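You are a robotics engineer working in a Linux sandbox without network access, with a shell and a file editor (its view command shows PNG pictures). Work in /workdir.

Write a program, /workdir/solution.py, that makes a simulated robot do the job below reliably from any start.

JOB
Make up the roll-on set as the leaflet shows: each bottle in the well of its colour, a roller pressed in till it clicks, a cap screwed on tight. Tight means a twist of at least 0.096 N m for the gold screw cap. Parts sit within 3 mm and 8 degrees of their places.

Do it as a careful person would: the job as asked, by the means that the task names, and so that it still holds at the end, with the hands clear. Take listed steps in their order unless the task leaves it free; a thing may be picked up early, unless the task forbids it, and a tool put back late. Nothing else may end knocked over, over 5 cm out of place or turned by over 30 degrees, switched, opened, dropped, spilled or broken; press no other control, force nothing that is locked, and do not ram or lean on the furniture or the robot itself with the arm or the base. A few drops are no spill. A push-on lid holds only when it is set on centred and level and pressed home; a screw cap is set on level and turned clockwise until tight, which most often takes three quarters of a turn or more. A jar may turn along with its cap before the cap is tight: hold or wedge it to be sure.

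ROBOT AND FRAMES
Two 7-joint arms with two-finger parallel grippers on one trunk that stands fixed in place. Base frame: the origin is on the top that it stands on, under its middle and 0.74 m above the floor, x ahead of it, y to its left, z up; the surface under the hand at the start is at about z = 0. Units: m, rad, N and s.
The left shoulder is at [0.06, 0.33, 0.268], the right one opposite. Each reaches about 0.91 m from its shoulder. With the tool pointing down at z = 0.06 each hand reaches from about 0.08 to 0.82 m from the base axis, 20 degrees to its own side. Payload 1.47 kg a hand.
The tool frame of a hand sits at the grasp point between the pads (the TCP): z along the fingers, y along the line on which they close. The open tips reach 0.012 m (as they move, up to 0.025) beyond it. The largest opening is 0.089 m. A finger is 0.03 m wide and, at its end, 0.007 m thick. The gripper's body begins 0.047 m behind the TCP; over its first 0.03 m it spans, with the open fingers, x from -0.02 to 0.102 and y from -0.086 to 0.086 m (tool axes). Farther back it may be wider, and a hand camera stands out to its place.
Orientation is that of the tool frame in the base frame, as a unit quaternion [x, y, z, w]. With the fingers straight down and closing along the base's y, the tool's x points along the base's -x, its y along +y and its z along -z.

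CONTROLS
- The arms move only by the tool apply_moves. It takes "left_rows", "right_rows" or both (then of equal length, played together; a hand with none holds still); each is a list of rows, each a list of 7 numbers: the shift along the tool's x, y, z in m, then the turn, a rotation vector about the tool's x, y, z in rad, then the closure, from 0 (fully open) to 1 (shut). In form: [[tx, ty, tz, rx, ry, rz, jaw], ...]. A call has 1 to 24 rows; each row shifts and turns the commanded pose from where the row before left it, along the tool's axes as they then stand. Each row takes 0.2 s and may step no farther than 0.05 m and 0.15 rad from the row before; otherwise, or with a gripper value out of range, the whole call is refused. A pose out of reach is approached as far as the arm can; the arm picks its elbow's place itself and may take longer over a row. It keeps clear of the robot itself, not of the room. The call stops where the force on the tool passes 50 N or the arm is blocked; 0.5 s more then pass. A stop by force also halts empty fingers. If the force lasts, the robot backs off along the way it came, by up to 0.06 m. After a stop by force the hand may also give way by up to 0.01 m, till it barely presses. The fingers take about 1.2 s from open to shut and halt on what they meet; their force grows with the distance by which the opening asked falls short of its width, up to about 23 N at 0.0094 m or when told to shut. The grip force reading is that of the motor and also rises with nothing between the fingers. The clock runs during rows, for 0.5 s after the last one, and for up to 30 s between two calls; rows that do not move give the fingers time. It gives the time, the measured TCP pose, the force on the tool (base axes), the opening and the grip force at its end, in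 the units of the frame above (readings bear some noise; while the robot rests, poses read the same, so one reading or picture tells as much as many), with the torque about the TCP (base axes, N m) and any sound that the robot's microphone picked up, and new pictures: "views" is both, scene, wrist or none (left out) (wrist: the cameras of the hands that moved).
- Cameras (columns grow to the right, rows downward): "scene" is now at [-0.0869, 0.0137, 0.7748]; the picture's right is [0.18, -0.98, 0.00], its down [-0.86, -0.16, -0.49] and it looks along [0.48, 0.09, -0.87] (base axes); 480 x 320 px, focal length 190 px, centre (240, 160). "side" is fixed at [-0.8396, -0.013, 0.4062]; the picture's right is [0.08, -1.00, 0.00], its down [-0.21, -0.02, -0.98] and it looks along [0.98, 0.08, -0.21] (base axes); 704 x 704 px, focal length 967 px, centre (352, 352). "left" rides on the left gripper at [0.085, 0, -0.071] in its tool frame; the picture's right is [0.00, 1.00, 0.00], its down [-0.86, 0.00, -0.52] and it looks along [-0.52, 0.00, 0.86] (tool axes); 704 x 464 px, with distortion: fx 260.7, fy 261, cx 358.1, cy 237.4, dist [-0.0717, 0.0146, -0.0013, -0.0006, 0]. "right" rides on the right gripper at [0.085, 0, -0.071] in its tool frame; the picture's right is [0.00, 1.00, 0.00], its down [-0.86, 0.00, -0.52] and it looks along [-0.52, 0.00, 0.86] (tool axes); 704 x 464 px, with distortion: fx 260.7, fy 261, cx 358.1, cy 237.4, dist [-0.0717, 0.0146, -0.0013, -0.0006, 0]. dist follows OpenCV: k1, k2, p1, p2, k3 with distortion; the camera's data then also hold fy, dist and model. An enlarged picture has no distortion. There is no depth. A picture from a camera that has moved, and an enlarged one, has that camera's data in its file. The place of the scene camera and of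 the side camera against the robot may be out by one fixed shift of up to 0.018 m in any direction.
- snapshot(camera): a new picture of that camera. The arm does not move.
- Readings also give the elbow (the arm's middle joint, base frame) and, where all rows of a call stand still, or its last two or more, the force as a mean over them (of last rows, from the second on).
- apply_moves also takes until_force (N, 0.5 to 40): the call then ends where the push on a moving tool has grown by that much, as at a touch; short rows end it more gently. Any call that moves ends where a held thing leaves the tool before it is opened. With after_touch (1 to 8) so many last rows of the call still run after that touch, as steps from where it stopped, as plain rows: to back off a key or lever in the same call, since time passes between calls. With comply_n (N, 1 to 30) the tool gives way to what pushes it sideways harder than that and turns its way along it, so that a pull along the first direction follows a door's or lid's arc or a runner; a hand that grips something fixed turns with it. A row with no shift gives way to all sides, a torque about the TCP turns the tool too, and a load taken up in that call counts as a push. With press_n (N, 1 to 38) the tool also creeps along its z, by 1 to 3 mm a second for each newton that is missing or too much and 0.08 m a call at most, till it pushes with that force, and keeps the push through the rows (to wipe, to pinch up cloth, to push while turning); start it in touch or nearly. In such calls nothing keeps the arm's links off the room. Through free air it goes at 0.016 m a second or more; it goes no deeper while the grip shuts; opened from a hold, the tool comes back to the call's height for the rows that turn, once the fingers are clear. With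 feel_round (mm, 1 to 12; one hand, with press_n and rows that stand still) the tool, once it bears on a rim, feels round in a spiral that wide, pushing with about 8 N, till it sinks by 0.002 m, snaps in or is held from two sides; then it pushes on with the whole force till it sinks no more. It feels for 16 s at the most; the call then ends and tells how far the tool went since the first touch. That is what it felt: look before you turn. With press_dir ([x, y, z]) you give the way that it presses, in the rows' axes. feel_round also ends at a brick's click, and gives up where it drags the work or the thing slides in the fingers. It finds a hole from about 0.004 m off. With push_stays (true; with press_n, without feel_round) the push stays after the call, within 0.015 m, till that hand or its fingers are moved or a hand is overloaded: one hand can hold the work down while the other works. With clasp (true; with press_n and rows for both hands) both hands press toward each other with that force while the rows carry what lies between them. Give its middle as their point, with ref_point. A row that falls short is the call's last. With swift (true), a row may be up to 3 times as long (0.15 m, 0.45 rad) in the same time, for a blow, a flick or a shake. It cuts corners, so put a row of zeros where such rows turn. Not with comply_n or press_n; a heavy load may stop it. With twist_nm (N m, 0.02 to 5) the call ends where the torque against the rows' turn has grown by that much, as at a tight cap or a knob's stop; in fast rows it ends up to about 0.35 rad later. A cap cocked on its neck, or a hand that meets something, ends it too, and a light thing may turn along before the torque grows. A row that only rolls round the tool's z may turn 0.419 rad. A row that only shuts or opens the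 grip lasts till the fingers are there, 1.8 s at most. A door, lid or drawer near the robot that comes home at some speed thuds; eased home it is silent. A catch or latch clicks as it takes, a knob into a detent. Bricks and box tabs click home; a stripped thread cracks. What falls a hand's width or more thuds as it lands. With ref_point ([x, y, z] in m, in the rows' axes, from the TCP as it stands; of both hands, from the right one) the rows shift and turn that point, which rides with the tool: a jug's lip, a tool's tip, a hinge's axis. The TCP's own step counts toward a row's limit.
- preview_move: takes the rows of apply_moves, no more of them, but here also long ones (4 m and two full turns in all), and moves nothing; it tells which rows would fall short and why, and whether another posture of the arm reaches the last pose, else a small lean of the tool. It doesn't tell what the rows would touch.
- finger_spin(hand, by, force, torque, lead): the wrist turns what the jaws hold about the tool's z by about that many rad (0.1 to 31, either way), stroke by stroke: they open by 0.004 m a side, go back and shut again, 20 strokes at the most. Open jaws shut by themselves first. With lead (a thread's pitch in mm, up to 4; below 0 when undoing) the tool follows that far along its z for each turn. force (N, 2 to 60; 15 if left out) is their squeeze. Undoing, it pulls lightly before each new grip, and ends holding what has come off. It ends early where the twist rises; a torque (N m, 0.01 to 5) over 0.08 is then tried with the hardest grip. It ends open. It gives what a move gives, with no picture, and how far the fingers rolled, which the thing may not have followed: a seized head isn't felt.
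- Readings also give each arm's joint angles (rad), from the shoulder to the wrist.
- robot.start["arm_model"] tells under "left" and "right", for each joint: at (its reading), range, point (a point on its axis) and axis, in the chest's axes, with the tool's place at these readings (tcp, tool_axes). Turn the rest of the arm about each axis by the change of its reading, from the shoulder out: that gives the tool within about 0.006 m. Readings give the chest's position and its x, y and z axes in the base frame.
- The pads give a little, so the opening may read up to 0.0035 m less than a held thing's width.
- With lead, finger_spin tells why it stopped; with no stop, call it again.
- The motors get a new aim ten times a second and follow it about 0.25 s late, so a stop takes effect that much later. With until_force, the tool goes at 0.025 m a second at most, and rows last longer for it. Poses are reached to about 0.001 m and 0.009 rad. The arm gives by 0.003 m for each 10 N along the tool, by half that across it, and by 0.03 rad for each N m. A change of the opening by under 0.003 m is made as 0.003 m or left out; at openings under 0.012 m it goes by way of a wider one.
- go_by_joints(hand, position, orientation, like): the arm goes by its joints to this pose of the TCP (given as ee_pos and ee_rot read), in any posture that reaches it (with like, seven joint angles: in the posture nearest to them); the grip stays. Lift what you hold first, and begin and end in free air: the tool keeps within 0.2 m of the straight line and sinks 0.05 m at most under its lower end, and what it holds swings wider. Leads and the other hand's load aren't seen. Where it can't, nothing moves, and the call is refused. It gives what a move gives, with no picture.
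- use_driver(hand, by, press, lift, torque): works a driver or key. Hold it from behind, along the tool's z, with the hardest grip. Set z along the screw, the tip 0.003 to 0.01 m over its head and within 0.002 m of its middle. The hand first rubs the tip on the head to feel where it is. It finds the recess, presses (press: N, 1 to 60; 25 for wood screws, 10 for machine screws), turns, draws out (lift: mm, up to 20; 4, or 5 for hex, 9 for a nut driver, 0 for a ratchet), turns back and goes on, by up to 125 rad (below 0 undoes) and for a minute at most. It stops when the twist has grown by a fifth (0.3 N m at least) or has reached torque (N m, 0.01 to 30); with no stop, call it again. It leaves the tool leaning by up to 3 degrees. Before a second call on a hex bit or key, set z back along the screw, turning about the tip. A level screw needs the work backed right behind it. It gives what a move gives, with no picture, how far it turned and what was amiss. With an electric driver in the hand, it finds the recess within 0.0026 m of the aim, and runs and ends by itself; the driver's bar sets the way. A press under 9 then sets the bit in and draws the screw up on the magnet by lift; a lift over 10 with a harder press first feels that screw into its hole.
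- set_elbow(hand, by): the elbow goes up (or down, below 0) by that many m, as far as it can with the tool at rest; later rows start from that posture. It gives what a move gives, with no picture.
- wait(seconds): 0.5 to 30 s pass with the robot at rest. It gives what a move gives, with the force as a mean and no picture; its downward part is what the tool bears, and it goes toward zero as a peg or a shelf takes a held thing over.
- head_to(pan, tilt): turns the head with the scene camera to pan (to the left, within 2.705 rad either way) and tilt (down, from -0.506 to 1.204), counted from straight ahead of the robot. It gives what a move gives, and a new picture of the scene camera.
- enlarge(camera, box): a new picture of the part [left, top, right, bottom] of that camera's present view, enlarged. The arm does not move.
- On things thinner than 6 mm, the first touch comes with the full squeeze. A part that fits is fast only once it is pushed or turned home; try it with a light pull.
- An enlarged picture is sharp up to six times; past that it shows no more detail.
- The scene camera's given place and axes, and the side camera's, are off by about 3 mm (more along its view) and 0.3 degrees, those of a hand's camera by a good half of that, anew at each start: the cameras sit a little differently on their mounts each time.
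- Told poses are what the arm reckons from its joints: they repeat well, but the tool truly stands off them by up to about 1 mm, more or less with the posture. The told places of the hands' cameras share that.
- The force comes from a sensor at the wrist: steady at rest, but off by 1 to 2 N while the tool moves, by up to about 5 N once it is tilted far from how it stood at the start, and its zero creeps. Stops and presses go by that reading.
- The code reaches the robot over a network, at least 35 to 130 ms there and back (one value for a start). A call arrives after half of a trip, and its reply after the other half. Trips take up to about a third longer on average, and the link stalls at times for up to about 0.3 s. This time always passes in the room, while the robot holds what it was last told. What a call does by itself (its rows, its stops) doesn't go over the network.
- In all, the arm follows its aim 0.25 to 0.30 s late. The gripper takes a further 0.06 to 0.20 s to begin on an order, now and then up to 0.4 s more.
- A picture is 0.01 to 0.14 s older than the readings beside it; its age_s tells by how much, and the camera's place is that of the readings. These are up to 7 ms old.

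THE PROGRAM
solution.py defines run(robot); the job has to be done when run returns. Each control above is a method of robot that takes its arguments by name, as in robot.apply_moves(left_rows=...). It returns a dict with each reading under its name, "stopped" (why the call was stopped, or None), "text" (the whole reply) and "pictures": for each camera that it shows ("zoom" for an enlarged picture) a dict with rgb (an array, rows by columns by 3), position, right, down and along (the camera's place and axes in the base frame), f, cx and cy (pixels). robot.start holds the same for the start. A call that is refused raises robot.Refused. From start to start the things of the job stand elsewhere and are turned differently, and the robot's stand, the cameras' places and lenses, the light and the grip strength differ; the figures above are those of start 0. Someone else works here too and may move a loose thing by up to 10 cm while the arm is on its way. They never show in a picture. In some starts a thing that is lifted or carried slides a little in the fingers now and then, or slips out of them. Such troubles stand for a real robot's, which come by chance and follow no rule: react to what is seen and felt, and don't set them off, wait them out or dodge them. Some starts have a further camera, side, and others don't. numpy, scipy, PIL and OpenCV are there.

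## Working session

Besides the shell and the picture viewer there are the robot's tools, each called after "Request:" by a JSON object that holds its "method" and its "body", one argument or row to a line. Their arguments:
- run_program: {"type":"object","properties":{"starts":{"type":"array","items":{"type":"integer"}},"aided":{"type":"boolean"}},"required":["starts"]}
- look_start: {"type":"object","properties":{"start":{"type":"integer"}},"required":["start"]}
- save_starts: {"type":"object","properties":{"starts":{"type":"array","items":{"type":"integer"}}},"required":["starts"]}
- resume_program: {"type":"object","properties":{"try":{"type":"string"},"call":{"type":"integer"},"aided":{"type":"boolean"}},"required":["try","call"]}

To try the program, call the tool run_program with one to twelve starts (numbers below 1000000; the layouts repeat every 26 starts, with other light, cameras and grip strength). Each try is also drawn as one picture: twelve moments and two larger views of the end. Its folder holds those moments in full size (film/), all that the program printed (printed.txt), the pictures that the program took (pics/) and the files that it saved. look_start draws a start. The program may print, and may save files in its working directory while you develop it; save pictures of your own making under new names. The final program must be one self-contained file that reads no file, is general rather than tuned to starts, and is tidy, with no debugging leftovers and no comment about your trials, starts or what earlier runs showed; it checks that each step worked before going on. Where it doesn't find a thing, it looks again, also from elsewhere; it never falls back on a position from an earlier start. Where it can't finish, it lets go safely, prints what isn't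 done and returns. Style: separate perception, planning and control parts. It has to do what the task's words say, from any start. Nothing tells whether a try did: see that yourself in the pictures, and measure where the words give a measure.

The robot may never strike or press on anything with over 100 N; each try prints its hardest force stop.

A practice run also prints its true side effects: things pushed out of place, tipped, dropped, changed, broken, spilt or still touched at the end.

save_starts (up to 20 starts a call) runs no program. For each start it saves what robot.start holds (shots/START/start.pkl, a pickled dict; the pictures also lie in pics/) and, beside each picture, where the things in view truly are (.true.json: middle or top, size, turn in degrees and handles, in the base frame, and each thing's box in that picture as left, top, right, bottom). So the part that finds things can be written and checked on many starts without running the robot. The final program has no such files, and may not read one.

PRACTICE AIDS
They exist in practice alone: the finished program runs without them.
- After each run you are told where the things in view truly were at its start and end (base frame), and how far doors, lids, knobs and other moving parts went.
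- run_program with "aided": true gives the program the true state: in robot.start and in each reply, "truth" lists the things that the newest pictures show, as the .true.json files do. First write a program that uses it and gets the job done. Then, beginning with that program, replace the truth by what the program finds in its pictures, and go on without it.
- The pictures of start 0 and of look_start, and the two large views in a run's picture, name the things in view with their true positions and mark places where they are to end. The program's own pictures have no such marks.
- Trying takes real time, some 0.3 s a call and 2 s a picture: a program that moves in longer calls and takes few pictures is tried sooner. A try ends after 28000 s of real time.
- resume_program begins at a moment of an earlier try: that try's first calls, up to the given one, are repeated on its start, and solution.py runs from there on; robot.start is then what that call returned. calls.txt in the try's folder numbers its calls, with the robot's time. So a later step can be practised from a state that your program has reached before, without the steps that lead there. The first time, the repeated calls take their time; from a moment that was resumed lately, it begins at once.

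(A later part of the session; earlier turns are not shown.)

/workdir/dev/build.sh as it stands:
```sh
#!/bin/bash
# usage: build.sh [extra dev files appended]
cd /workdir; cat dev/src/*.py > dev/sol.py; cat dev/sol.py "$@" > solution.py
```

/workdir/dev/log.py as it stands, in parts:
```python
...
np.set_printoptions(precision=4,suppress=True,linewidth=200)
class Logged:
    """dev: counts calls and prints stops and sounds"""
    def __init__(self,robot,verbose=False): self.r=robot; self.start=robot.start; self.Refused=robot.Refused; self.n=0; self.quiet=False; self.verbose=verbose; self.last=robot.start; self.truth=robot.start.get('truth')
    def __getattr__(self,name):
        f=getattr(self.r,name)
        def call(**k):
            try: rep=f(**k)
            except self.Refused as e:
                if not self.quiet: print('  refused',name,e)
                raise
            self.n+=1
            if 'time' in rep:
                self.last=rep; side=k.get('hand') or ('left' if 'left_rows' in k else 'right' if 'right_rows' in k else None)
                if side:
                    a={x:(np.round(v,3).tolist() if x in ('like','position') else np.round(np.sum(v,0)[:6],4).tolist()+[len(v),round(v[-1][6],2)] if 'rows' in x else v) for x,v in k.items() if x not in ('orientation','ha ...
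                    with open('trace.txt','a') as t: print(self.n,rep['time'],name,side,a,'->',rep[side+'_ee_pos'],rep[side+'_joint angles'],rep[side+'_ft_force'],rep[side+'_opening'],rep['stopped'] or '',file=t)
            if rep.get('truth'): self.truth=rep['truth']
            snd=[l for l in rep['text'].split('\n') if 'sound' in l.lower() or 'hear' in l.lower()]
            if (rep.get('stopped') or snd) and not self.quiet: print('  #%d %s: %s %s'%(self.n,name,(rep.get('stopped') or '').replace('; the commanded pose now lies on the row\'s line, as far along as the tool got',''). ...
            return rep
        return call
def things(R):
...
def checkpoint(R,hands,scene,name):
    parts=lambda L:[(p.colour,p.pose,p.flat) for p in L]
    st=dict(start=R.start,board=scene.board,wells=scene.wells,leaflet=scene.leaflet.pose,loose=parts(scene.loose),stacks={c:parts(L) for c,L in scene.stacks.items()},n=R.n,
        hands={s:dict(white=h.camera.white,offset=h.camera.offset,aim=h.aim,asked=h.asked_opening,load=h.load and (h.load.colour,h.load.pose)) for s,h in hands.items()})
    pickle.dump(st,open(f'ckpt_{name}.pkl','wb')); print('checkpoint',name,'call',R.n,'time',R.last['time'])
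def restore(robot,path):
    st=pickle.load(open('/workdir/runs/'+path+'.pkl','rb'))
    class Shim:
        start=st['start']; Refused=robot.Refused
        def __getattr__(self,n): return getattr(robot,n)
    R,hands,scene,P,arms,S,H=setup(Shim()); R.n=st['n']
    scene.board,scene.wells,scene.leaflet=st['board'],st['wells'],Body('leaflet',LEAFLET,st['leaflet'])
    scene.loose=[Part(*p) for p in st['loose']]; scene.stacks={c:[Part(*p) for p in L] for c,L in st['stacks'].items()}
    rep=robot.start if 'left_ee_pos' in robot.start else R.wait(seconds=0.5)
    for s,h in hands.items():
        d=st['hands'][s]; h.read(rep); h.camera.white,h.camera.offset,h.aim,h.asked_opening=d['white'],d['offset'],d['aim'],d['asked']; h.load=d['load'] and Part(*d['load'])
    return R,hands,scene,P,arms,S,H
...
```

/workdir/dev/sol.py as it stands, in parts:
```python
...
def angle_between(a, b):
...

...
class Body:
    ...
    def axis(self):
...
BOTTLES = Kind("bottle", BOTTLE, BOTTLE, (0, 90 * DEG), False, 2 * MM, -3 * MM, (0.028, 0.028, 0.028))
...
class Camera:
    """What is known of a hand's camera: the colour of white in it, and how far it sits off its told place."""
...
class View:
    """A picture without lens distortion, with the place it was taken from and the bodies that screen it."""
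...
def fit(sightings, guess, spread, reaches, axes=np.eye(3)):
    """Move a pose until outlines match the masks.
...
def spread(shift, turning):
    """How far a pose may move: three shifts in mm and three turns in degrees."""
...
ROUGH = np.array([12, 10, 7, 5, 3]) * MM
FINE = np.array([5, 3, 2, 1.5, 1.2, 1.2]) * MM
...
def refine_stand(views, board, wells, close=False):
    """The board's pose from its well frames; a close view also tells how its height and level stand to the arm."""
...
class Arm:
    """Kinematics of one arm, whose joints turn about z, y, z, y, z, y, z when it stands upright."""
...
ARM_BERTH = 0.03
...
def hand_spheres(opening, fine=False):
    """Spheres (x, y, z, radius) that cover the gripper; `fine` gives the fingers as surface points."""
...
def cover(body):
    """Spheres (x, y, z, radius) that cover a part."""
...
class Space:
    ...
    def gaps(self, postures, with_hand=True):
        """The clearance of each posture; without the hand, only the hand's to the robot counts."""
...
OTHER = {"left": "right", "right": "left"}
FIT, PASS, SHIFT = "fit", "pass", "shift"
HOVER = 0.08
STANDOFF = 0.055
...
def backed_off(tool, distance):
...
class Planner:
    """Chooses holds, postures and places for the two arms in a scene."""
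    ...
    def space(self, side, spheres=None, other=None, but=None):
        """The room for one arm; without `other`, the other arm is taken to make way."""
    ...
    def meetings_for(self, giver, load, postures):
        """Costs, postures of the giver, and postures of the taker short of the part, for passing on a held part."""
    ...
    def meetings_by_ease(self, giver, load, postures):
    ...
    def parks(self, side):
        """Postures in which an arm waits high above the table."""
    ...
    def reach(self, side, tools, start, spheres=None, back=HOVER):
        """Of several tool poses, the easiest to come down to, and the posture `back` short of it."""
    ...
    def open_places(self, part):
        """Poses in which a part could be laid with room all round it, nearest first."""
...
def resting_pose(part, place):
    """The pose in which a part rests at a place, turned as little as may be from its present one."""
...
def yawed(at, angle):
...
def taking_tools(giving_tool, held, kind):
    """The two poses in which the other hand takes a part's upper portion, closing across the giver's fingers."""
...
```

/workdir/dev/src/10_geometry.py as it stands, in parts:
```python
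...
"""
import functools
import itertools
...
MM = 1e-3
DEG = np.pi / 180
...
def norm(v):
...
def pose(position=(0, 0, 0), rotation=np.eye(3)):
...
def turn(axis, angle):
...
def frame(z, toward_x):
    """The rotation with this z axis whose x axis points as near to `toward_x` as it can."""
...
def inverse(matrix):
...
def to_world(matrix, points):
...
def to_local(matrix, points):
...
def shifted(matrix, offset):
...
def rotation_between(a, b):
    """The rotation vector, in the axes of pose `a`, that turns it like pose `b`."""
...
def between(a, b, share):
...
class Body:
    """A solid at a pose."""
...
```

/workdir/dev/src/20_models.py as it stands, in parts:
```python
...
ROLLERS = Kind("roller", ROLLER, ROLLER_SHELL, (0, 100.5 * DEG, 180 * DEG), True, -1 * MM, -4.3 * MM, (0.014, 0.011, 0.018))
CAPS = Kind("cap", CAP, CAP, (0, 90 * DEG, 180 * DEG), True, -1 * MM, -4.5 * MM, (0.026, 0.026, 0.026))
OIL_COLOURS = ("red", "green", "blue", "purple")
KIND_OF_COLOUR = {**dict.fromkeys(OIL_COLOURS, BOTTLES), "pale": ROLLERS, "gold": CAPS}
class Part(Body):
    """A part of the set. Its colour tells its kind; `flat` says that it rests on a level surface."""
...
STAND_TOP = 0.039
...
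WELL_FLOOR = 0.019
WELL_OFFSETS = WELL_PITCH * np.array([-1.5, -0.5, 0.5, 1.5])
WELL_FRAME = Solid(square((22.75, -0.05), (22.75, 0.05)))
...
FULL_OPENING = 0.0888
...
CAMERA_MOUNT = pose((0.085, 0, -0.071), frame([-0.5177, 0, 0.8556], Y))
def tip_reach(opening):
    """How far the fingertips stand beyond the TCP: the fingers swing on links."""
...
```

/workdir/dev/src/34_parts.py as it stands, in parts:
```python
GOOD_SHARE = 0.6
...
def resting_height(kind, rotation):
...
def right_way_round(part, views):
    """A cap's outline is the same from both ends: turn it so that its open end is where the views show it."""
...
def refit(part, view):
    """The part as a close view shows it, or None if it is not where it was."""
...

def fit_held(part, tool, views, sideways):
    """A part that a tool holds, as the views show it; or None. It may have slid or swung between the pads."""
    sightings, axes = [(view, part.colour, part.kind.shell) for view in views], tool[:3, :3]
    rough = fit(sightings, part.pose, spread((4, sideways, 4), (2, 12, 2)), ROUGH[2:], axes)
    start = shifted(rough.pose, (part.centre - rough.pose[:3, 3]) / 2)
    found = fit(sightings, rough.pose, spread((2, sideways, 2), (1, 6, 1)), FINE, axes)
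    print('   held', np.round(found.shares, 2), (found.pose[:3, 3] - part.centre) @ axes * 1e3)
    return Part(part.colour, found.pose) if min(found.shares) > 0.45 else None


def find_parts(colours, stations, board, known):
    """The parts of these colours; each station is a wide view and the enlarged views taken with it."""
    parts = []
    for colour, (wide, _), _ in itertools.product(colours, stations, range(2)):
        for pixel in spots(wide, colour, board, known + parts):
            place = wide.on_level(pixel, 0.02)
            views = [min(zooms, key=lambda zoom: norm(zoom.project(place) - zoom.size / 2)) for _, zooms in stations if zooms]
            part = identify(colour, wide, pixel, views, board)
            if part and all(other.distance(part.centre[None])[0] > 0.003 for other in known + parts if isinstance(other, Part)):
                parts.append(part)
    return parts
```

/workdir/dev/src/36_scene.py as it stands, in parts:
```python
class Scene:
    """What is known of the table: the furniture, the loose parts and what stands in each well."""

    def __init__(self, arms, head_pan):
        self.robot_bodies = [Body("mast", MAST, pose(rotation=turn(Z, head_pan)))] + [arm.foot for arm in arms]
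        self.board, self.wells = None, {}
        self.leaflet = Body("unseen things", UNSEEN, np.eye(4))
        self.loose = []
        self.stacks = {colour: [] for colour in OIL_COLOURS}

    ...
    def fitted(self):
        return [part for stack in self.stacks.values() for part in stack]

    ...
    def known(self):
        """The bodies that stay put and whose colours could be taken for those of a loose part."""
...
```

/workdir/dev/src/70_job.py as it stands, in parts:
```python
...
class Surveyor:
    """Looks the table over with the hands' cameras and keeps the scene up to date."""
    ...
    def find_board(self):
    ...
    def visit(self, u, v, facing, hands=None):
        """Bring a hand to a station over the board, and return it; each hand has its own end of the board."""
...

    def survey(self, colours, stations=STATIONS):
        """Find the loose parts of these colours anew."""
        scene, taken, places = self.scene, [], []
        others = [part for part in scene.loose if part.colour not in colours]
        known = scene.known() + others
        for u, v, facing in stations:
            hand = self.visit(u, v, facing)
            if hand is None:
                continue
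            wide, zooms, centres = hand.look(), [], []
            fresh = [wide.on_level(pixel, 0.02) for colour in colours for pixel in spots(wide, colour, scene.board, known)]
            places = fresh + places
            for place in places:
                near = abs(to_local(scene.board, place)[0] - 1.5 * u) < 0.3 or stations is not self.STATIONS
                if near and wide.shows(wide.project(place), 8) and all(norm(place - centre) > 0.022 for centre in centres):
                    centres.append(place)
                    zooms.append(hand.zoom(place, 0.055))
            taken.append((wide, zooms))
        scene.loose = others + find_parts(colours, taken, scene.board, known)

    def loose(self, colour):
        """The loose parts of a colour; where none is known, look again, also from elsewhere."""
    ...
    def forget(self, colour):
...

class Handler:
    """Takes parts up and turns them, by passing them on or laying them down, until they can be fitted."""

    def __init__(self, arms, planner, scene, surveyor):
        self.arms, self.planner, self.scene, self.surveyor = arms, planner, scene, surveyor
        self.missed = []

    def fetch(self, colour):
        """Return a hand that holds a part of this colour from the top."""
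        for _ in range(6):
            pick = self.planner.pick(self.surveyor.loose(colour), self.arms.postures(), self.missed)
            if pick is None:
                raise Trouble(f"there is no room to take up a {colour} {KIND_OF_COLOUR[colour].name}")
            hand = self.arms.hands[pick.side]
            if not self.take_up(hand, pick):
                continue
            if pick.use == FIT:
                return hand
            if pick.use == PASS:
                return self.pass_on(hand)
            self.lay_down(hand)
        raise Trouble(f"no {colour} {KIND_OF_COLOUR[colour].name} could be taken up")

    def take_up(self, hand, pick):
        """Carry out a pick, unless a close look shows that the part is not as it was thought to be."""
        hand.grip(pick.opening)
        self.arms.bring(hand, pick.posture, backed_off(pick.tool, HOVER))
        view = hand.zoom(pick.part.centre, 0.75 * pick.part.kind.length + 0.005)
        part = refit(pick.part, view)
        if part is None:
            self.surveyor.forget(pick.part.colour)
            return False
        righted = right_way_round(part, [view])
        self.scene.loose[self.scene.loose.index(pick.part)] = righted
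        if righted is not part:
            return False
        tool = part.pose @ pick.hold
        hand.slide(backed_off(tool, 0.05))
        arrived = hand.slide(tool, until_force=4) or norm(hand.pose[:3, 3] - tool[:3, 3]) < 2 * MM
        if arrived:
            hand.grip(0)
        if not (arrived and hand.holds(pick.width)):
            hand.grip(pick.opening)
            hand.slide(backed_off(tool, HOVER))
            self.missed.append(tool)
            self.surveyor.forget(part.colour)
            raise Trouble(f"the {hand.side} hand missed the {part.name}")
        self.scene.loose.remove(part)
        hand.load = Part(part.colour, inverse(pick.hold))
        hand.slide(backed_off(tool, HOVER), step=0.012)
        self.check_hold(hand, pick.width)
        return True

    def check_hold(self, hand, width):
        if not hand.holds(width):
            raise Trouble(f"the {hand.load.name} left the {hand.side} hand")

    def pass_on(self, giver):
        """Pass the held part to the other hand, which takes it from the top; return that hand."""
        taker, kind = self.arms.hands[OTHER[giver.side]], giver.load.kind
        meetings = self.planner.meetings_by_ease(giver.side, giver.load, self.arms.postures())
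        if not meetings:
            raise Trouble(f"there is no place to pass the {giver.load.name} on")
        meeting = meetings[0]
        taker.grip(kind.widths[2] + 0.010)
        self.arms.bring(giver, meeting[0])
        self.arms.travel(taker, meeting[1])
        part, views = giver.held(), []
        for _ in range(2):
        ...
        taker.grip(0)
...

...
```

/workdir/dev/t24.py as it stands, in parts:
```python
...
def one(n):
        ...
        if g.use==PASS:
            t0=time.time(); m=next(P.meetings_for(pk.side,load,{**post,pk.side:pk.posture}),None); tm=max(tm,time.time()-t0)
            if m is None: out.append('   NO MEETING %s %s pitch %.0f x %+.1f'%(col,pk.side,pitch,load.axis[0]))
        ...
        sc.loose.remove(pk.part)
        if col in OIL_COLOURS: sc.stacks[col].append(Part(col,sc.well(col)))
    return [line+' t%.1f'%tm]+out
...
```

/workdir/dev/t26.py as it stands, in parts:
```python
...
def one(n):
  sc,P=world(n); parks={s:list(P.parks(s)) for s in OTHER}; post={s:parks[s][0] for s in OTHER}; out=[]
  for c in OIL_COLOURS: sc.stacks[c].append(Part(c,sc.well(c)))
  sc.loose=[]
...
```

Request:
{"method": "resume_program", "body": {
  "try": "032_start0",
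  "call": 277,
  "aided": true
}}

```text
start 0: the program ran to its end; ended at 480 s after 21 calls; force stops 0; side effects: none; picture: runs/033_start0/film.png
truly, at the start (base frame, m): purple roll-on bottle middle [0.515, 0.125, 0.014], turned -111.0 degrees; blue roll-on bottle middle [0.506, 0.377, 0.042], turned -155.0 degrees; green roll-on bottle middle [0.197, -0.107, 0.042], turned 68.0 degrees; red roll-on bottle middle [0.392, 0.03, 0.014], turned 139.0 degrees; roller ball insert middle [0.55, 0.215, 0.008], turned 30.0 degrees; roller ball insert middle [0.393, 0.312, 0.009], turned -177.0 degrees; roller ball insert middle [0.317, -0.034, 0.009], turned -140.0 degrees; roller ball insert middle [0.168, -0.159, 0.008], turned -6.0 degrees; gold screw cap middle [0.587, 0.378, 0.022], turned 45.0 degrees; gold screw cap middle [0.603, 0.307, 0.022], turned -43.0 degrees; gold screw cap middle [0.139, 0.074, 0.016], turned 107.0 degrees; gold screw cap middle [0.114, -0.066, 0.022], turned -118.0 degrees; roll-on set leaflet middle [0.556, -0.018, 0.133], turned -134.0 degrees; marble oil stand middle [0.339, 0.134, 0.024], turned -135.0 degrees; roll-on board middle [0.339, 0.134, 0.011], turned -135.0 degrees
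truly, at the end (base frame, m): purple roll-on bottle middle [0.408, 0.202, 0.052], turned 135.0 degrees; blue roll-on bottle middle [0.363, 0.157, 0.052], turned 135.0 degrees; green roll-on bottle middle [0.317, 0.112, 0.052], turned 133.0 degrees; red roll-on bottle middle [0.272, 0.066, 0.052], turned 45.0 degrees; roller ball insert middle [0.55, 0.215, 0.008], turned 30.0 degrees; roller ball insert middle [0.393, 0.311, 0.009], turned -138.0 degrees; roller ball insert middle [0.168, -0.159, 0.008], turned -6.0 degrees; gold screw cap middle [0.587, 0.378, 0.022], turned 45.0 degrees; gold screw cap middle [0.603, 0.307, 0.022], turned -43.0 degrees; gold screw cap middle [0.317, 0.112, 0.09], turned 83.0 degrees; gold screw cap middle [0.114, -0.066, 0.022], turned -118.0 degrees; marble oil stand middle [0.34, 0.134, 0.024], turned -135.0 degrees; roll-on board middle [0.34, 0.134, 0.011], turned -135.0 degrees; roll-on set leaflet middle [0.556, -0.018, 0.133], turned -134.0 degrees
time: 0.0
left_ee_pos: [0.3663, 0.2825, 0.3241]
left_ee_rot: [0.0, 1.0, 0.0, 0.002]
left_ft_force: [0.0, 0.0, 0.0]
left_moment: [0.0, 0.0, 0.0]
left_opening: 0.0888
left_grasp_force: 0.0
left_joint angles: [0.593, -0.62, -0.319, 2.286, -0.185, 1.45, -2.789]
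left_elbow: [-0.0379, 0.4161, 0.536]
right_ee_pos: [0.3895, -0.0405, 0.3258]
right_ee_rot: [0.001, 1.0, 0.001, 0.0]
right_ft_force: [0.0, 0.0, 0.0]
right_moment: [0.0, 0.0, 0.0]
right_opening: 0.0888
right_grasp_force: 0.0
right_joint angles: [0.63, -0.14, 0.084, 1.913, 0.012, 1.368, -2.431]
right_elbow: [0.0658, -0.3199, 0.5648]
chest position: [0.0001, 0.0001, 0.268]
chest axes: [[1.0, 0.0, 0.0], [0.0, 1.0, 0.0], [0.0, 0.0, 1.0]]
head pan, tilt: [0.187, 1.063]
[-1.   0.2 -5.1] [ 0.1865  0.1233 -0.1   ] [0.03 0.   0.  ] 0.0255 22.9
0 0.027 [0.03 0.   0.14] [-0.2  0.1  0.2]
1 0.048 [0.01 0.01 0.14] [-0.3  0.2  0. ]
2 0.073 [ 0.   -0.02  0.15] [-0.4  0.2  0.1]
[([0.317, 0.112, 0.052], 133.0, 0), ([0.317, 0.112, 0.09], 90.0, 0)]
3 0.101 [0.01 0.01 0.16] [-0.1  0.1  0.1]
4 0.121 [0.03 0.02 0.15] [0. 0. 0.]
5 0.144 [0.03 0.   0.16] [-0.1 -0.1  0.2]
[([0.317, 0.112, 0.052], 133.0, 0), ([0.317, 0.112, 0.09], 87.0, 0)]
6 0.171 [0.04 0.   0.17] [-0.1 -0.2  0.1]
7 0.198 [0.02 0.03 0.18] [-0.1 -0.2  0.2]
8 0.220 [0.07 0.03 0.17] [-0.2  1.   0.1]
[([0.317, 0.112, 0.052], 133.0, 0), ([0.317, 0.112, 0.09], 83.0, 0)]
9 0.245 [0.04 0.02 0.19] [-0.2  0.1  0. ]
10 0.273 [ 0.03 -0.02  0.17] [-0.1  0.2  0.1]
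11 0.294 [0.03 0.01 0.2 ] [-0.1 -0.1  0.2]
[([0.317, 0.112, 0.052], 133.0, 0), ([0.317, 0.112, 0.09], 82.0, 0)]
12 0.318 [0.02 0.01 0.22] [-0.1  0.   0.2]
13 0.342 [0.03 0.02 0.22] [ 0.1 -0.1  0.1]
[([0.317, 0.112, 0.052], 133.0, 0), ([0.317, 0.112, 0.09], 83.0, 0)]
```

```bash
cd /workdir; python - <<'E'
def sub(p,a,b,n=1):
    s=open(p).read(); assert s.count(a)>=1,(p,a); open(p,'w').write(s.replace(a,b) if n==0 else s.replace(a,b,n))
# models
sub('dev/src/20_models.py','''WELL_OFFSETS =''','''ROLLER_HOME = 0.036
CAP_LOOSE = 0.044
CAP_HOME = 0.038
THREAD_PITCH = 0.003
WELL_OFFSETS =''')
# scene: stacks as counts
sub('dev/src/36_scene.py',"self.stacks = {colour: [] for colour in OIL_COLOURS}","self.stacks = dict.fromkeys(OIL_COLOURS, 0)")
sub('dev/src/36_scene.py',"        return [part for stack in self.stacks.values() for part in stack]",
'''        return [Part(colour, self.well(oil) @ pose(height * Z)) for oil, count in self.stacks.items()
                for colour, height in ((oil, 0), ("pale", ROLLER_HOME), ("gold", CAP_HOME))[:count]]''')
sub('dev/src/36_scene.py','''the furniture, the loose parts and what stands in each well''','''the furniture, the loose parts and how many parts are fitted in each well''')
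# held fit
s=open('dev/src/34_parts.py').read()
i=s.index('def fit_held'); j=s.index('def find_parts')
s=s[:i]+'''def fit_held(part, tool, views, freedom):
    """A part that a tool holds, as the views show it; or None. It may have slid or swung between the pads."""
    sightings = [(view, "grey" if part.kind is ROLLERS else part.colour, part.kind.shell) for view in views]
    found = fit(sightings, part.pose, freedom, np.r_[ROUGH[2:], FINE], tool[:3, :3])
    return Part(part.colour, found.pose) if min(found.shares) > 0.45 else None


'''+s[j:]
open('dev/src/34_parts.py','w').write(s)
E
cat > dev/src/60_control.py <<'E'
# ======================================================================================
# CONTROL
# ======================================================================================

class Trouble(Exception):
    """A step did not work out."""


class NoWay(Trouble):
    """An arm found no clear way to a posture."""


class Hand:
    """One arm with its gripper and its camera. `load` is the part it holds, in the tool frame."""

    def __init__(self, robot, side):
        self.robot, self.side = robot, side
        self.arm = Arm(robot.start["arm_model"][side], np.array(robot.start["chest position"]))
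        self.lens = robot.start["pictures"][side]
        self.camera = Camera()
        self.read(robot.start)
        self.aim, self.asked_opening = self.pose, FULL_OPENING
        self.load, self.load_width = None, 0.0

    def read(self, reply):
        self.pose = pose(reply[f"{self.side}_ee_pos"], Rotation.from_quat(reply[f"{self.side}_ee_rot"]).as_matrix())
        self.posture = np.array(reply[f"{self.side}_joint angles"])
        self.opening = reply[f"{self.side}_opening"]
        self.force = np.array(reply[f"{self.side}_ft_force"])
        self.moment = np.array(reply[f"{self.side}_moment"])
        return reply

    def settle(self, reply, aim=None):
        """Keep track of the commanded pose and of the load; after a stop or a push, only the measured pose is known."""
        astray = aim is None or reply["stopped"] or norm(aim[:3, 3] - self.pose[:3, 3]) > 1.2 * MM \
            or norm(rotation_between(aim, self.pose)) > 0.012
        self.aim = self.pose if astray else aim
        if self.load is not None and not self.holds(self.load_width):
            lost, self.load = self.load, None
            raise Trouble(f"the {lost.name} left the {self.side} hand")
        return reply

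    def rest(self):
        self.settle(self.read(self.robot.wait(seconds=1)))

    def go(self, posture, tool=None, halvings=2):
        """Turn the joints evenly to a posture, in halves if need be; tell whether the arm got there."""
        tool = self.arm.tool(posture) if tool is None else tool
        try:
            reply = self.read(self.robot.go_by_joints(
                hand=self.side, position=tool[:3, 3].tolist(), like=posture.tolist(),
                orientation=Rotation.from_matrix(tool[:3, :3]).as_quat().tolist()))
        except self.robot.Refused:
            return halvings and self.go((self.posture + posture) / 2, None, halvings - 1) and self.go(posture, tool, halvings - 1)
        if self.settle(reply, tool)["stopped"]:
            raise Trouble(f"the {self.side} arm was stopped: {reply['stopped']}")
        return np.abs(self.posture - posture).max() < 0.5

    def spheres(self):
        hand = hand_spheres(self.opening)
        return hand if self.load is None else np.vstack([hand, cover(self.load)])

    def fingers(self):
        return Body("fingers", fingers(self.opening), self.pose)

    def held(self):
        """The part in the hand, in the base frame."""
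        return Part(self.load.colour, self.pose @ self.load.pose)

    def holds(self, width):
        return width - 0.005 < self.opening < width + 0.009

    def height_over(self, goal):
        return self.pose[2, 3] - goal[2, 3]

    def rows(self, goal, step):
        turning = rotation_between(self.aim, goal)
        shift = goal[:3, 3] - self.aim[:3, 3]
        count = int(min(24, max(norm(shift) / step, norm(turning) / 0.12) + 1))
        stages = [between(self.aim, goal, i / count) for i in range(count)]
        return [[*(shift / count @ stage[:3, :3]), *(turning / count), self.closure] for stage in stages]

    @property
    def closure(self):
        return float(np.clip(1 - self.asked_opening / FULL_OPENING, 0, 1))

    def play(self, rows, **options):
        rows = np.array(rows, float).tolist()
        return self.read(self.robot.apply_moves(**{f"{self.side}_rows": rows}, **options))

    def slide(self, goal, step=0.025, **options):
        """Move the tool straight to a pose, and tell whether it got there without a stop."""
        return not self.settle(self.play(self.rows(goal, step), **options), goal)["stopped"]

    def press(self, force, rows):
        """Creep straight down, or push with this force, giving way to the sides; tell whether something snapped."""
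        reply = self.settle(self.play([[0, 0, 0, 0, 0, 0, self.closure]] * rows, press_n=force, comply_n=1,
                                      press_dir=(-self.pose[2, :3]).tolist()))
        return any(sound in line for line in reply["text"].splitlines() if "heard" in line for sound in ("snap", "click"))

    def spin(self, angle, torque):
        """Screw what stands between the fingers, and end open; return the angle turned and whether the twist rose."""
        reply = self.settle(self.read(self.robot.finger_spin(
            hand=self.side, by=angle, torque=torque, lead=float(np.sign(angle)) * THREAD_PITCH / MM)))
        self.asked_opening = self.opening
        return abs(reply["fingers rolled"]), bool(reply["stopped"])

    def twist(self, angle):
        """Roll the tool a little, and return the torque that it then exerts."""
        before = self.moment
        self.slide(self.aim @ pose(rotation=turn(Z, angle)))
        return abs((self.moment - before) @ self.pose[:3, 2])

    def grip(self, opening):
        self.asked_opening = opening
        self.play([[0, 0, 0, 0, 0, 0, self.closure]])

    def grasp(self, load, width):
        """Shut the fingers on a part, and tell whether they met it."""
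        self.grip(0)
        if self.holds(width):
            self.load, self.load_width = load, self.opening
        return self.load is not None

    def release(self, slack=0.012):
        self.load = None
        self.grip(min(self.opening + slack, FULL_OPENING))

    def look(self):
        return View(self.robot.snapshot(camera=self.side)["pictures"][self.side], self.camera)

    def zoom(self, point, radius):
        """An enlarged picture of the ball about a point."""
        local = to_local(self.pose @ CAMERA_MOUNT, point)
        lens, (height, width) = self.lens, self.lens["rgb"].shape[:2]
        plane = local[:2] / max(local[2], 0.01)
        squared = min(plane @ plane, 3.0)
        pixel = (lens["cx"], lens["cy"]) + lens["f"] * plane * (1 + lens["dist"][0] * squared + lens["dist"][1] * squared ** 2)
        half = np.clip(lens["f"] * radius * np.sqrt(1 + squared) / max(local[2], 0.01) / height, 1 / 12, 0.49)
        half = half * np.array([width, height])
        pixel = np.clip(pixel, half, (width, height) - half)
        box = np.r_[pixel - half, pixel + half].round().astype(int).tolist()
        return View(self.robot.enlarge(camera=self.side, box=box)["pictures"]["zoom"], self.camera)


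class Arms:
    """Moves the two arms through the room, clear of things and of each other."""

    def __init__(self, hands, planner):
        self.hands, self.planner = hands, planner
        self.seeds = itertools.count()

    def postures(self):
        return {side: hand.posture for side, hand in self.hands.items()}

    def other(self, hand):
        return self.hands[OTHER[hand.side]]

    def room(self, hand):
        other = self.other(hand)
        occupied = self.planner.space(other.side, other.spheres()).occupied(other.posture, ARM_BERTH)
        return self.planner.space(hand.side, hand.spheres(), occupied)

    def travel(self, hand, posture, tool=None):
        """Take a hand to a posture while the other one stays where it is; after a refusal, by a wider way."""
        for margin in (0.018, 0.033, 0.048):
            path = self.room(hand).path(hand.posture, posture, margin, next(self.seeds))
            if path and all(hand.go(waypoint) for waypoint in path[:-1]) and hand.go(posture, tool):
                return
        raise NoWay(f"there is no clear way for the {hand.side} arm")

    def bring(self, hand, posture, tool=None):
        """Take a hand to a posture, once the other one has made way."""
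        other = self.other(hand)
        berth = self.planner.berth(hand.side, posture, self.postures())
        try:
            if berth is not None and berth is not other.posture:
                self.travel(other, berth)
            self.travel(hand, posture, tool)
        except NoWay:
            self.park(hand)
            self.park(other, [] if berth is None else [berth])
            self.travel(hand, posture, tool)

    def park(self, hand, preferred=()):
        """Take a hand high above the table, if there is a way."""
        for posture in [*preferred, *self.planner.parks(hand.side)][:4]:
            if np.abs(posture - hand.posture).max() < 0.2:
                return
            if self.room(hand).gaps(posture)[0] > 0.02:
                with contextlib.suppress(NoWay):
                    return self.travel(hand, posture)


E
sed -i 's/^import functools/import contextlib\nimport functools/' dev/src/10_geometry.py
python - <<'E'
s=open('/workdir/dev/src/70_job.py').read()
i=s.index('class Handler')
s=s[:i]+'''class Handler:
    """Takes parts up and turns them, by passing them on or laying them down, until they can be fitted."""

    def __init__(self, arms, planner, scene, surveyor):
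        self.arms, self.planner, self.scene, self.surveyor = arms, planner, scene, surveyor
        self.missed = []

    def fetch(self, colour):
        """Return a hand that holds a part of this colour from the top."""
        for _ in range(6):
            pick = self.planner.pick(self.surveyor.loose(colour), self.arms.postures(), self.missed)
            if pick is None:
                raise Trouble(f"there is no room to take up a {colour} {KIND_OF_COLOUR[colour].name}")
            hand = self.arms.hands[pick.side]
            if not self.take_up(hand, pick):
                continue
            if pick.use == FIT:
                return hand
            if pick.use == PASS:
                return self.pass_on(hand)
            self.lay_down(hand)
        raise Trouble(f"no {colour} {KIND_OF_COLOUR[colour].name} could be taken up")

    def take_up(self, hand, pick):
        """Carry out a pick, unless a close look shows that the part is not as it was thought to be."""
        hand.grip(pick.opening)
        self.arms.bring(hand, pick.posture, backed_off(pick.tool, HOVER))
        view = hand.zoom(pick.part.centre, 0.75 * pick.part.kind.length + 0.005)
        part = refit(pick.part, view)
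        if part is None:
            self.surveyor.forget(pick.part.colour)
            return False
        righted = right_way_round(part, [view])
        self.scene.loose[self.scene.loose.index(pick.part)] = righted
        if righted is not part:
            return False
        tool = part.pose @ pick.hold
        hand.slide(backed_off(tool, 0.05))
        arrived = hand.slide(tool, until_force=4) or norm(hand.pose[:3, 3] - tool[:3, 3]) < 2 * MM
        if not (arrived and hand.grasp(Part(part.colour, inverse(pick.hold)), pick.width)):
            hand.grip(pick.opening)
            self.missed.append(tool)
            raise Trouble(f"the {hand.side} hand missed the {part.name}")
        self.scene.loose.remove(part)
        hand.slide(backed_off(tool, HOVER), step=0.012)
        return True

    def meet(self, giver, taker):
        """Bring the two hands together for a pass."""
        for give, take in self.planner.meetings_by_ease(giver.side, giver.load, self.arms.postures())[:4]:
            with contextlib.suppress(NoWay):
                self.arms.bring(giver, give)
                return self.arms.travel(taker, take)
        raise Trouble(f"there is no place to pass the {giver.load.name} on")

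    def pass_on(self, giver):
        """Pass the held part to the other hand, which takes it from the top; return that hand."""
        taker, kind = self.arms.other(giver), giver.load.kind
        taker.grip(kind.widths[2] + 0.010)
        self.meet(giver, taker)
        part, views = giver.held(), []
        for _ in range(2):
            views.append(taker.zoom(part.centre, 0.6 * kind.length + 0.008))
            views[-1].screens = [giver.fingers(), taker.fingers()]
            part = fit_held(giver.held(), giver.pose, views, spread((2.5, 1.5, 2.5), (1, 6, 1)))
            if part is None:
                raise Trouble(f"the {giver.load.name} is not seen in the {giver.side} hand")
            tool = min(taking_tools(giver.pose, part.pose, kind), key=lambda tool: norm(rotation_between(taker.pose, tool)))
            taker.slide(backed_off(tool, kind.length / 2 - kind.upper + 0.008))
        arrived = taker.slide(tool, until_force=4) or norm(taker.pose[:3, 3] - tool[:3, 3]) < 2.5 * MM
        if not (arrived and taker.grasp(Part(part.colour, inverse(tool) @ part.pose), kind.widths[0])):
            taker.grip(kind.widths[2] + 0.010)
            taker.slide(backed_off(tool, STANDOFF))
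            raise Trouble(f"the {taker.side} hand did not get the {part.name}")
        giver.release(kind.widths[2] + 0.010 - giver.opening)
        giver.slide(backed_off(giver.aim, STANDOFF))
        self.arms.park(giver)
        return taker

    def lay_down(self, hand):
        """Lay the held part down gently where there is room round it."""
        held, load = hand.held(), hand.load
        for place in self.planner.open_places(held)[:40:2]:
            rest = resting_pose(held, place)
            if (rest @ inverse(load.pose))[2, 2] > -np.cos(40 * DEG):
                rest = pose(place + resting_height(load.kind, held.pose[:3, :3]) * Z, held.pose[:3, :3])
            tools = [(yawed(rest, yaw * DEG) @ inverse(load.pose), 0) for yaw in (0, 45, -45, 90, -90, 180)]
            tool, posture = self.planner.reach(hand.side, tools, hand.posture, hand.spheres())
            if tool is not None:
                break
        else:
            raise Trouble(f"there is no room to lay the {load.name} down")
        self.arms.bring(hand, posture, backed_off(tool, HOVER))
        hand.slide(shifted(tool, 0.02 * Z))
        hand.slide(shifted(tool, -0.004 * Z), step=0.002, until_force=3)
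        hand.slide(shifted(hand.aim, 0.5 * MM * Z))
        hand.release(0.014)
        hand.slide(backed_off(hand.aim, HOVER))
        self.surveyor.forget(load.colour)


'''
open('/workdir/dev/src/70_job.py','w').write(s)
E
cat > dev/src/75_fit.py <<'E'
class Fitter:
    """Does the leaflet's three steps: seats a bottle, presses a roller in, screws a cap on."""

    SEARCH = np.array([(0, 0), (1, 0), (-1, 0), (0, 1), (0, -1), (2, 0), (-2, 0), (1.2, 1), (-1.2, -1), (1.2, -1), (-1.2, 1)])
    TIGHT, AIMED_TORQUE = 0.11, 0.14

    def __init__(self, arms, planner, scene, handler):
        self.arms, self.planner, self.scene, self.handler = arms, planner, scene, handler

    def line_up(self, hand, colour, height, rise):
        """Hover over a well and look; return the tool pose that puts the held part `height` over the bottle's middle."""
        scene, kind = self.scene, hand.load.kind

        def tools(well):
            yaws = np.arange(0, 360, 30 if kind.round else 90) * DEG
            return [well @ pose(height * Z, turn(Z, yaw)) @ inverse(hand.load.pose) for yaw in yaws]

        rated = [(tool, 2 * tool[:3, 0] @ scene.board[:3, 1]) for tool in tools(scene.well(colour))]
        tool, posture = self.planner.reach(hand.side, rated, hand.posture, hand.spheres(), back=rise)
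        if tool is None:
            raise Trouble(f"the {hand.side} hand cannot reach the {colour} well")
        self.arms.bring(hand, posture, backed_off(tool, rise))
        view = hand.zoom(hand.held().centre, 0.6 * kind.length + 0.008)
        view.screens = [hand.fingers()]
        held = fit_held(hand.held(), hand.pose, [view], spread((0.5, 0.3, 2), (0.5, 1, 0.5))) or hand.held()
        hand.load = Part(held.colour, inverse(hand.pose) @ held.pose)
        view = hand.zoom(scene.well(colour)[:3, 3], 0.075)
        view.screens = [hand.fingers(), held, *scene.fitted()]
        found = refine_stand([view], scene.board, scene.wells, close=True)
        if sorted(found.shares)[-2] < GOOD_SHARE:
            raise Trouble("the stand is not where it was")
        well = found.pose @ inverse(scene.board) @ scene.well(colour)
        scene.board = pose(found.pose[:3, 3] * (1, 1, 0), frame(Z, found.pose[:3, 0]))
        return min(tools(pose(well[:3, 3], scene.board[:3, :3])), key=lambda other: norm(rotation_between(tool, other)))

    def feel_in(self, hand, goal, rim, entered):
        """Lower the held part until it is no more than `entered` over its goal; from a rim, try a little to the side."""
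        for offset in self.SEARCH * 2.2 * MM:
            aim = goal @ pose((*offset, 0))
            hand.slide(shifted(aim, (rim + 0.012) * Z))
            hand.slide(shifted(aim, (rim - 0.002) * Z), until_force=2)
            hand.press(4, 14)
            if hand.height_over(goal) < -0.008:
                raise Trouble(f"there is nothing under the {hand.load.name}")
            if hand.height_over(goal) < entered:
                return
            hand.slide(shifted(hand.aim, 0.012 * Z))
        raise Trouble(f"the {hand.load.name} did not go into its place")

    def leave(self, hand):
        hand.release()
        hand.slide(shifted(hand.aim, 0.06 * Z))

    def seat_bottle(self, colour):
        hand = self.handler.fetch(colour)
        goal = self.line_up(hand, colour, 0, 0.105)
        self.feel_in(hand, goal, STAND_TOP - WELL_FLOOR, 0.011)
        for _ in range(4):
            before = hand.height_over(goal)
            hand.press(6, 10)
            if before - hand.height_over(goal) < 1.5 * MM:
                break
        if hand.height_over(goal) > 6 * MM:
            raise Trouble(f"the {colour} bottle stuck in its well")
        self.leave(hand)

    def press_roller(self, colour):
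        hand = self.handler.fetch("pale")
        goal = self.line_up(hand, colour, ROLLER_HOME, 0.05)
        self.feel_in(hand, goal, 0.0095, 0.0055)
        if not any(hand.press(force, 6) for force in range(9, 31, 3)):
            raise Trouble(f"the roller did not click into the {colour} bottle")
        hand.slide(shifted(hand.aim, 0.004 * Z))
        self.leave(hand)

    def screw_cap(self, colour):
        hand = self.handler.fetch("gold")
        self.arms.park(self.arms.other(hand))
        goal = self.line_up(hand, colour, CAP_LOOSE, 0.056)
        self.feel_in(hand, goal, 0.017, 0.011)
        centre = goal @ hand.load.centre.tolist().__add__([1])
        hand.release(0.010)
        hand.slide(pose(centre[:3], frame(-Z, goal[:3, 0])) @ pose((0, 0, -CAPS.upper - tip_reach(CAPS.widths[0]))) @ pose((0, 0, 2 * CAPS.upper)))
        turned = 0
        for _ in range(4):
            angle, stopped = hand.spin(15, self.AIMED_TORQUE)
            turned += angle
            hand.grip(0)
            if not hand.holds(CAPS.widths[0]):
                raise Trouble(f"the cap fell off the {colour} bottle")
            torque = hand.twist(0.04)
            print("   spin", angle, stopped, torque)
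            if torque > self.TIGHT:
                return self.leave(hand)
        raise Trouble(f"the cap on the {colour} bottle did not get tight")


class Job:
    """Works through the leaflet, step by step, and recovers from what goes wrong."""

    ROUNDS = 5

    def __init__(self, robot):
        self.hands = {side: Hand(robot, side) for side in OTHER}
        arms = {side: hand.arm for side, hand in self.hands.items()}
        self.scene = Scene(arms.values(), robot.start["head pan, tilt"][0])
        planner = Planner(arms, self.scene)
        self.arms = Arms(self.hands, planner)
        self.surveyor = Surveyor(self.arms, planner, self.scene)
        self.handler = Handler(self.arms, planner, self.scene, self.surveyor)
        self.fitter = Fitter(self.arms, planner, self.scene, self.handler)
        self.steps = self.fitter.seat_bottle, self.fitter.press_roller, self.fitter.screw_cap
        self.failures = Trouble, robot.Refused

    def attempt(self, action, *arguments):
        """Do something, and tell whether it worked."""
        try:
            action(*arguments)
        except self.failures as trouble:
            print(f"Setback: {trouble}")
            return False
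        return True

    def do(self):
        if not any(self.attempt(self.surveyor.first_survey) for _ in range(3)):
            return
        for done, step in enumerate(self.steps):
            for _, colour in itertools.product(range(self.ROUNDS), OIL_COLOURS):
                if self.scene.stacks[colour] == done:
                    if self.attempt(step, colour):
                        self.scene.stacks[colour] += 1
                    else:
                        self.recover()

    def recover(self):
        """Draw the hands back, lay down what they hold, and look the table over anew."""
        for hand in self.hands.values():
            self.attempt(hand.rest)
            if hand.load is None:
                self.attempt(hand.release)
            if hand.pose[2, 3] < 0.2:
                self.attempt(hand.slide, backed_off(hand.aim, 0.06))
        for hand in self.hands.values():
            for _ in range(3):
                if hand.load is not None:
                    self.attempt(self.handler.lay_down, hand)
        self.attempt(self.surveyor.second_survey)

    def finish(self):
        for hand in self.hands.values():
            self.attempt(self.arms.park, hand)
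        lacking = [f"{colour}: {', '.join(('bottle', 'roller', 'cap')[count:])}" for colour, count in self.scene.stacks.items() if count < 3]
        print(f"Not done - {'; '.join(lacking)}" if lacking else "The set is made up.")


def run(robot):
    job = Job(robot)
    job.do()
    job.finish()
E
python - <<'E'
def sub(p,a,b,n=1):
    s=open(p).read(); assert s.count(a)>=1,(p,a); open(p,'w').write(s.replace(a,b,n))
sub('/workdir/dev/src/75_fit.py','''        centre = goal @ hand.load.centre.tolist().__add__([1])
        hand.release(0.010)
        hand.slide(pose(centre[:3], frame(-Z, goal[:3, 0])) @ pose((0, 0, -CAPS.upper - tip_reach(CAPS.widths[0]))) @ pose((0, 0, 2 * CAPS.upper)))
''','''        place = to_world(goal, hand.load.centre)
        hand.release(0.010)
        hand.slide(pose(place + (CAPS.upper + tip_reach(CAPS.widths[0])) * Z, frame(-Z, goal[:3, 0])))
''')
sub('/workdir/dev/src/70_job.py','''    def survey(self, colours''','''    def second_survey(self):
        """Find the stand and the loose parts anew."""
        hand = self.visit(*self.STATIONS[0]) or self.visit(*self.STATIONS[1])
        view = hand and hand.look()
        if view:
            view.screens = self.scene.fitted()
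            found = refine_stand([view], self.scene.board, self.scene.wells)
            if found.share > 0.5:
                self.scene.board = found.pose
            else:
                self.find_board()
        self.survey(list(KIND_OF_COLOUR))

    def survey(self, colours''')
E
sed -n 1,200p dev/log.py | grep -n "stacks"
```

```text
41:    st=dict(start=R.start,board=scene.board,wells=scene.wells,leaflet=scene.leaflet.pose,loose=parts(scene.loose),stacks={c:parts(L) for c,L in scene.stacks.items()},n=R.n,
51:    scene.loose=[Part(*p) for p in st['loose']]; scene.stacks={c:[Part(*p) for p in L] for c,L in st['stacks'].items()}
```

```bash
cd /workdir; python - <<'E'
def sub(p,a,b,n=1):
    s=open(p).read(); assert s.count(a)>=1,(p,a); open(p,'w').write(s.replace(a,b,n))
sub('dev/log.py',"stacks={c:parts(L) for c,L in scene.stacks.items()}","stacks=dict(scene.stacks)")
sub('dev/log.py',"scene.stacks={c:[Part(*p) for p in L] for c,L in st['stacks'].items()}","scene.stacks={c:L if isinstance(L,int) else len(L) for c,L in st['stacks'].items()}")
sub('dev/log.py',"h.load=d['load'] and Part(*d['load'])","h.load=d['load'] and Part(*d['load']); h.load_width=h.opening")
sub('dev/log.py',"; print('checkpoint',name,'call',R.n,'time',R.last['time'])","; note('checkpoint',name,'call',R.n)")
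sub('dev/log.py',"class Logged:","""T0=time.time(); RR=[None]
def note(*a):
    R=RR[0]
    with open('events.txt','a') as f: print('#%d t%.0f r%.0f'%(R.n,R.last['time'],time.time()-T0),*a,file=f)
class Logged:""")
sub('dev/log.py',"self.r=robot; ","self.r=robot; RR[0]=self; ")
sub('dev/log.py',"if not self.quiet: print('  refused',name,e)","note('  refused',name,e)")
sub('dev/log.py',"not self.quiet: print('  #%d %s: %s %s'%(self.n,name,","not self.quiet: note('  %s: %s %s'%(name,")
sub('dev/t24.py',"sc.stacks[col].append(Part(col,sc.well(col)))","sc.stacks[col]=1")
sub('dev/t24.py',"m=next(P.meetings_for(pk.side,load,{**post,pk.side:pk.posture}),None);","m=next(P.meetings_for(pk.side,load,{**post,pk.side:pk.posture}),None); m=m and m[1:];")
sub('dev/t26.py',"sc.stacks[c].append(Part(c,sc.well(c)))","sc.stacks[c]=1")
sub('dev/src/75_fit.py','''            print("   spin", angle, stopped, torque)
''','')
E
cat > dev/full.py <<'E'
import traceback
RESUME=None
def instrument(R,job):
    global fit_held
    def truth_of(part):
        if not R.truth: return None
        word=part.kind.name if part.kind is not BOTTLES else part.colour+' roll'
        T=[t for t in things(R) if word in t['name']]
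        return min(T,key=lambda t:norm(np.array(t['centre'])-part.centre)) if T else None
    plain=fit_held; HELD=[]
    def fh(part,tool,views,freedom):
        got=plain(part,tool,views,freedom); t=truth_of(part); A=tool[:3,:3]
        note('  held',part.name,len(views),'fit',got and ((got.centre-part.centre)@A*1e3).round(1),got and round(((got.axis-part.axis)@A)@np.cross(Y,part.axis@A)/DEG,1),
             'true',t and (((np.array(t['centre'])-part.centre)@A*1e3).round(1),t['tilt'],round(angle_between(part.axis,Z)/DEG)))
        HELD.append(dict(n=R.n,colour=part.colour,pose=part.pose,tool=tool,truth=t,views=len(views),openings={s:h.opening for s,h in job.hands.items()},poses={s:h.pose for s,h in job.hands.items()},cams={s:(h.camera.white,h.camera.offset) for s,h in job.hands.items()}))
        pickle.dump(HELD,open('held.pkl','wb'))
        return got
    fit_held=fh
    def wrap(cls,name,before=None,after=None):
        f=getattr(cls,name)
        def g(*a,**k):
            if before: before(*a,**k)
            r=f(*a,**k)
            if after: after(r,*a,**k)
            return r
        setattr(cls,name,g)
    G={}
    def lined(goal,F,hand,colour,*a):
        G['goal']=goal; t=truth_of(Part(colour,job.scene.well(colour))) if hand.load.kind is not BOTTLES else None
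        note('  lined',hand.side,'well-true',t and ((to_world(goal,hand.load.centre)-t['centre'])[:2]*1e3).round(1),'dz %.1f'%((to_world(goal,hand.load.centre)[2]-job.scene.well(colour)[2,3]-a[0])*1e3))
    wrap(Fitter,'line_up',after=lined)
    wrap(Hand,'press',after=lambda r,h,f,rows: note('   press',f,((h.pose[:3,3]-G['goal'][:3,3])@G['goal'][:3,:3]*(1e3,1e3,-1e3)).round(1),h.force,r))
    wrap(Hand,'spin',after=lambda r,h,*a: note('   spin',r,((h.pose[:3,3]-G['goal'][:3,3])*1e3).round(1)))
    wrap(Hand,'twist',after=lambda r,h,*a: note('   twist',round(r,3)))
    wrap(Handler,'take_up',before=lambda H,hand,pk: note(' pick',pk.part.name,pk.side,pk.use,pk.part.centre.round(3),'tilt %.0f flat %d cost %.1f open %.0f pitch %.0f lean %.0f'%(angle_between(pk.part.axis,Z)/DEG,pk.part.flat,pk.cost,pk.opening*1e3,angle_between(pk.hold[:3,2],-Z)/DEG,angle_between(pk.tool[:3,2],-Z)/DEG)),after=lambda r,H,hand,pk: note('  taken' if r else '  NOT AS THOUGHT',hand.opening))
    wrap(Handler,'lay_down',before=lambda H,hand: note(' lay down',hand.load.name))
    wrap(Surveyor,'survey',after=lambda r,S,colours,*a: note('surveyed',[(p.colour,p.centre.round(3).tolist(),round(angle_between(p.axis,Z)/DEG),int(p.flat)) for p in job.scene.loose if p.colour in colours]))
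    def attempt(self,action,*arguments):
        if action in self.steps: checkpoint(R,job.hands,job.scene,str(R.n)); note('STEP',action.__name__,*arguments)
        try: action(*arguments)
        except self.failures as trouble:
            print(f'#{R.n} Setback: {trouble}'); note('SETBACK',trouble,[f.name for f in traceback.extract_tb(trouble.__traceback__) if f.name not in 'g']); return False
        return True
    Job.attempt=attempt
def run(robot):
    if RESUME:
        R,hands,scene,P,arms,S,H=restore(robot,RESUME); job=Job(R)
        job.hands,job.scene,job.arms,job.surveyor,job.handler=hands,scene,arms,S,H; F=job.fitter=Fitter(arms,P,scene,H); job.steps=F.seat_bottle,F.press_roller,F.screw_cap
        S.first_survey=lambda: None
    else:
        R=Logged(robot); job=Job(R)
    instrument(R,job)
    job.do(); job.finish(); note('END'); print('real %.0f s'%(time.time()-T0))
E
dev/build.sh dev/log.py dev/full.py; python -c "import solution"; python -m pyflakes dev/sol.py 2>&1 | head
```

```text
python3.13: No module named pyflakes
```

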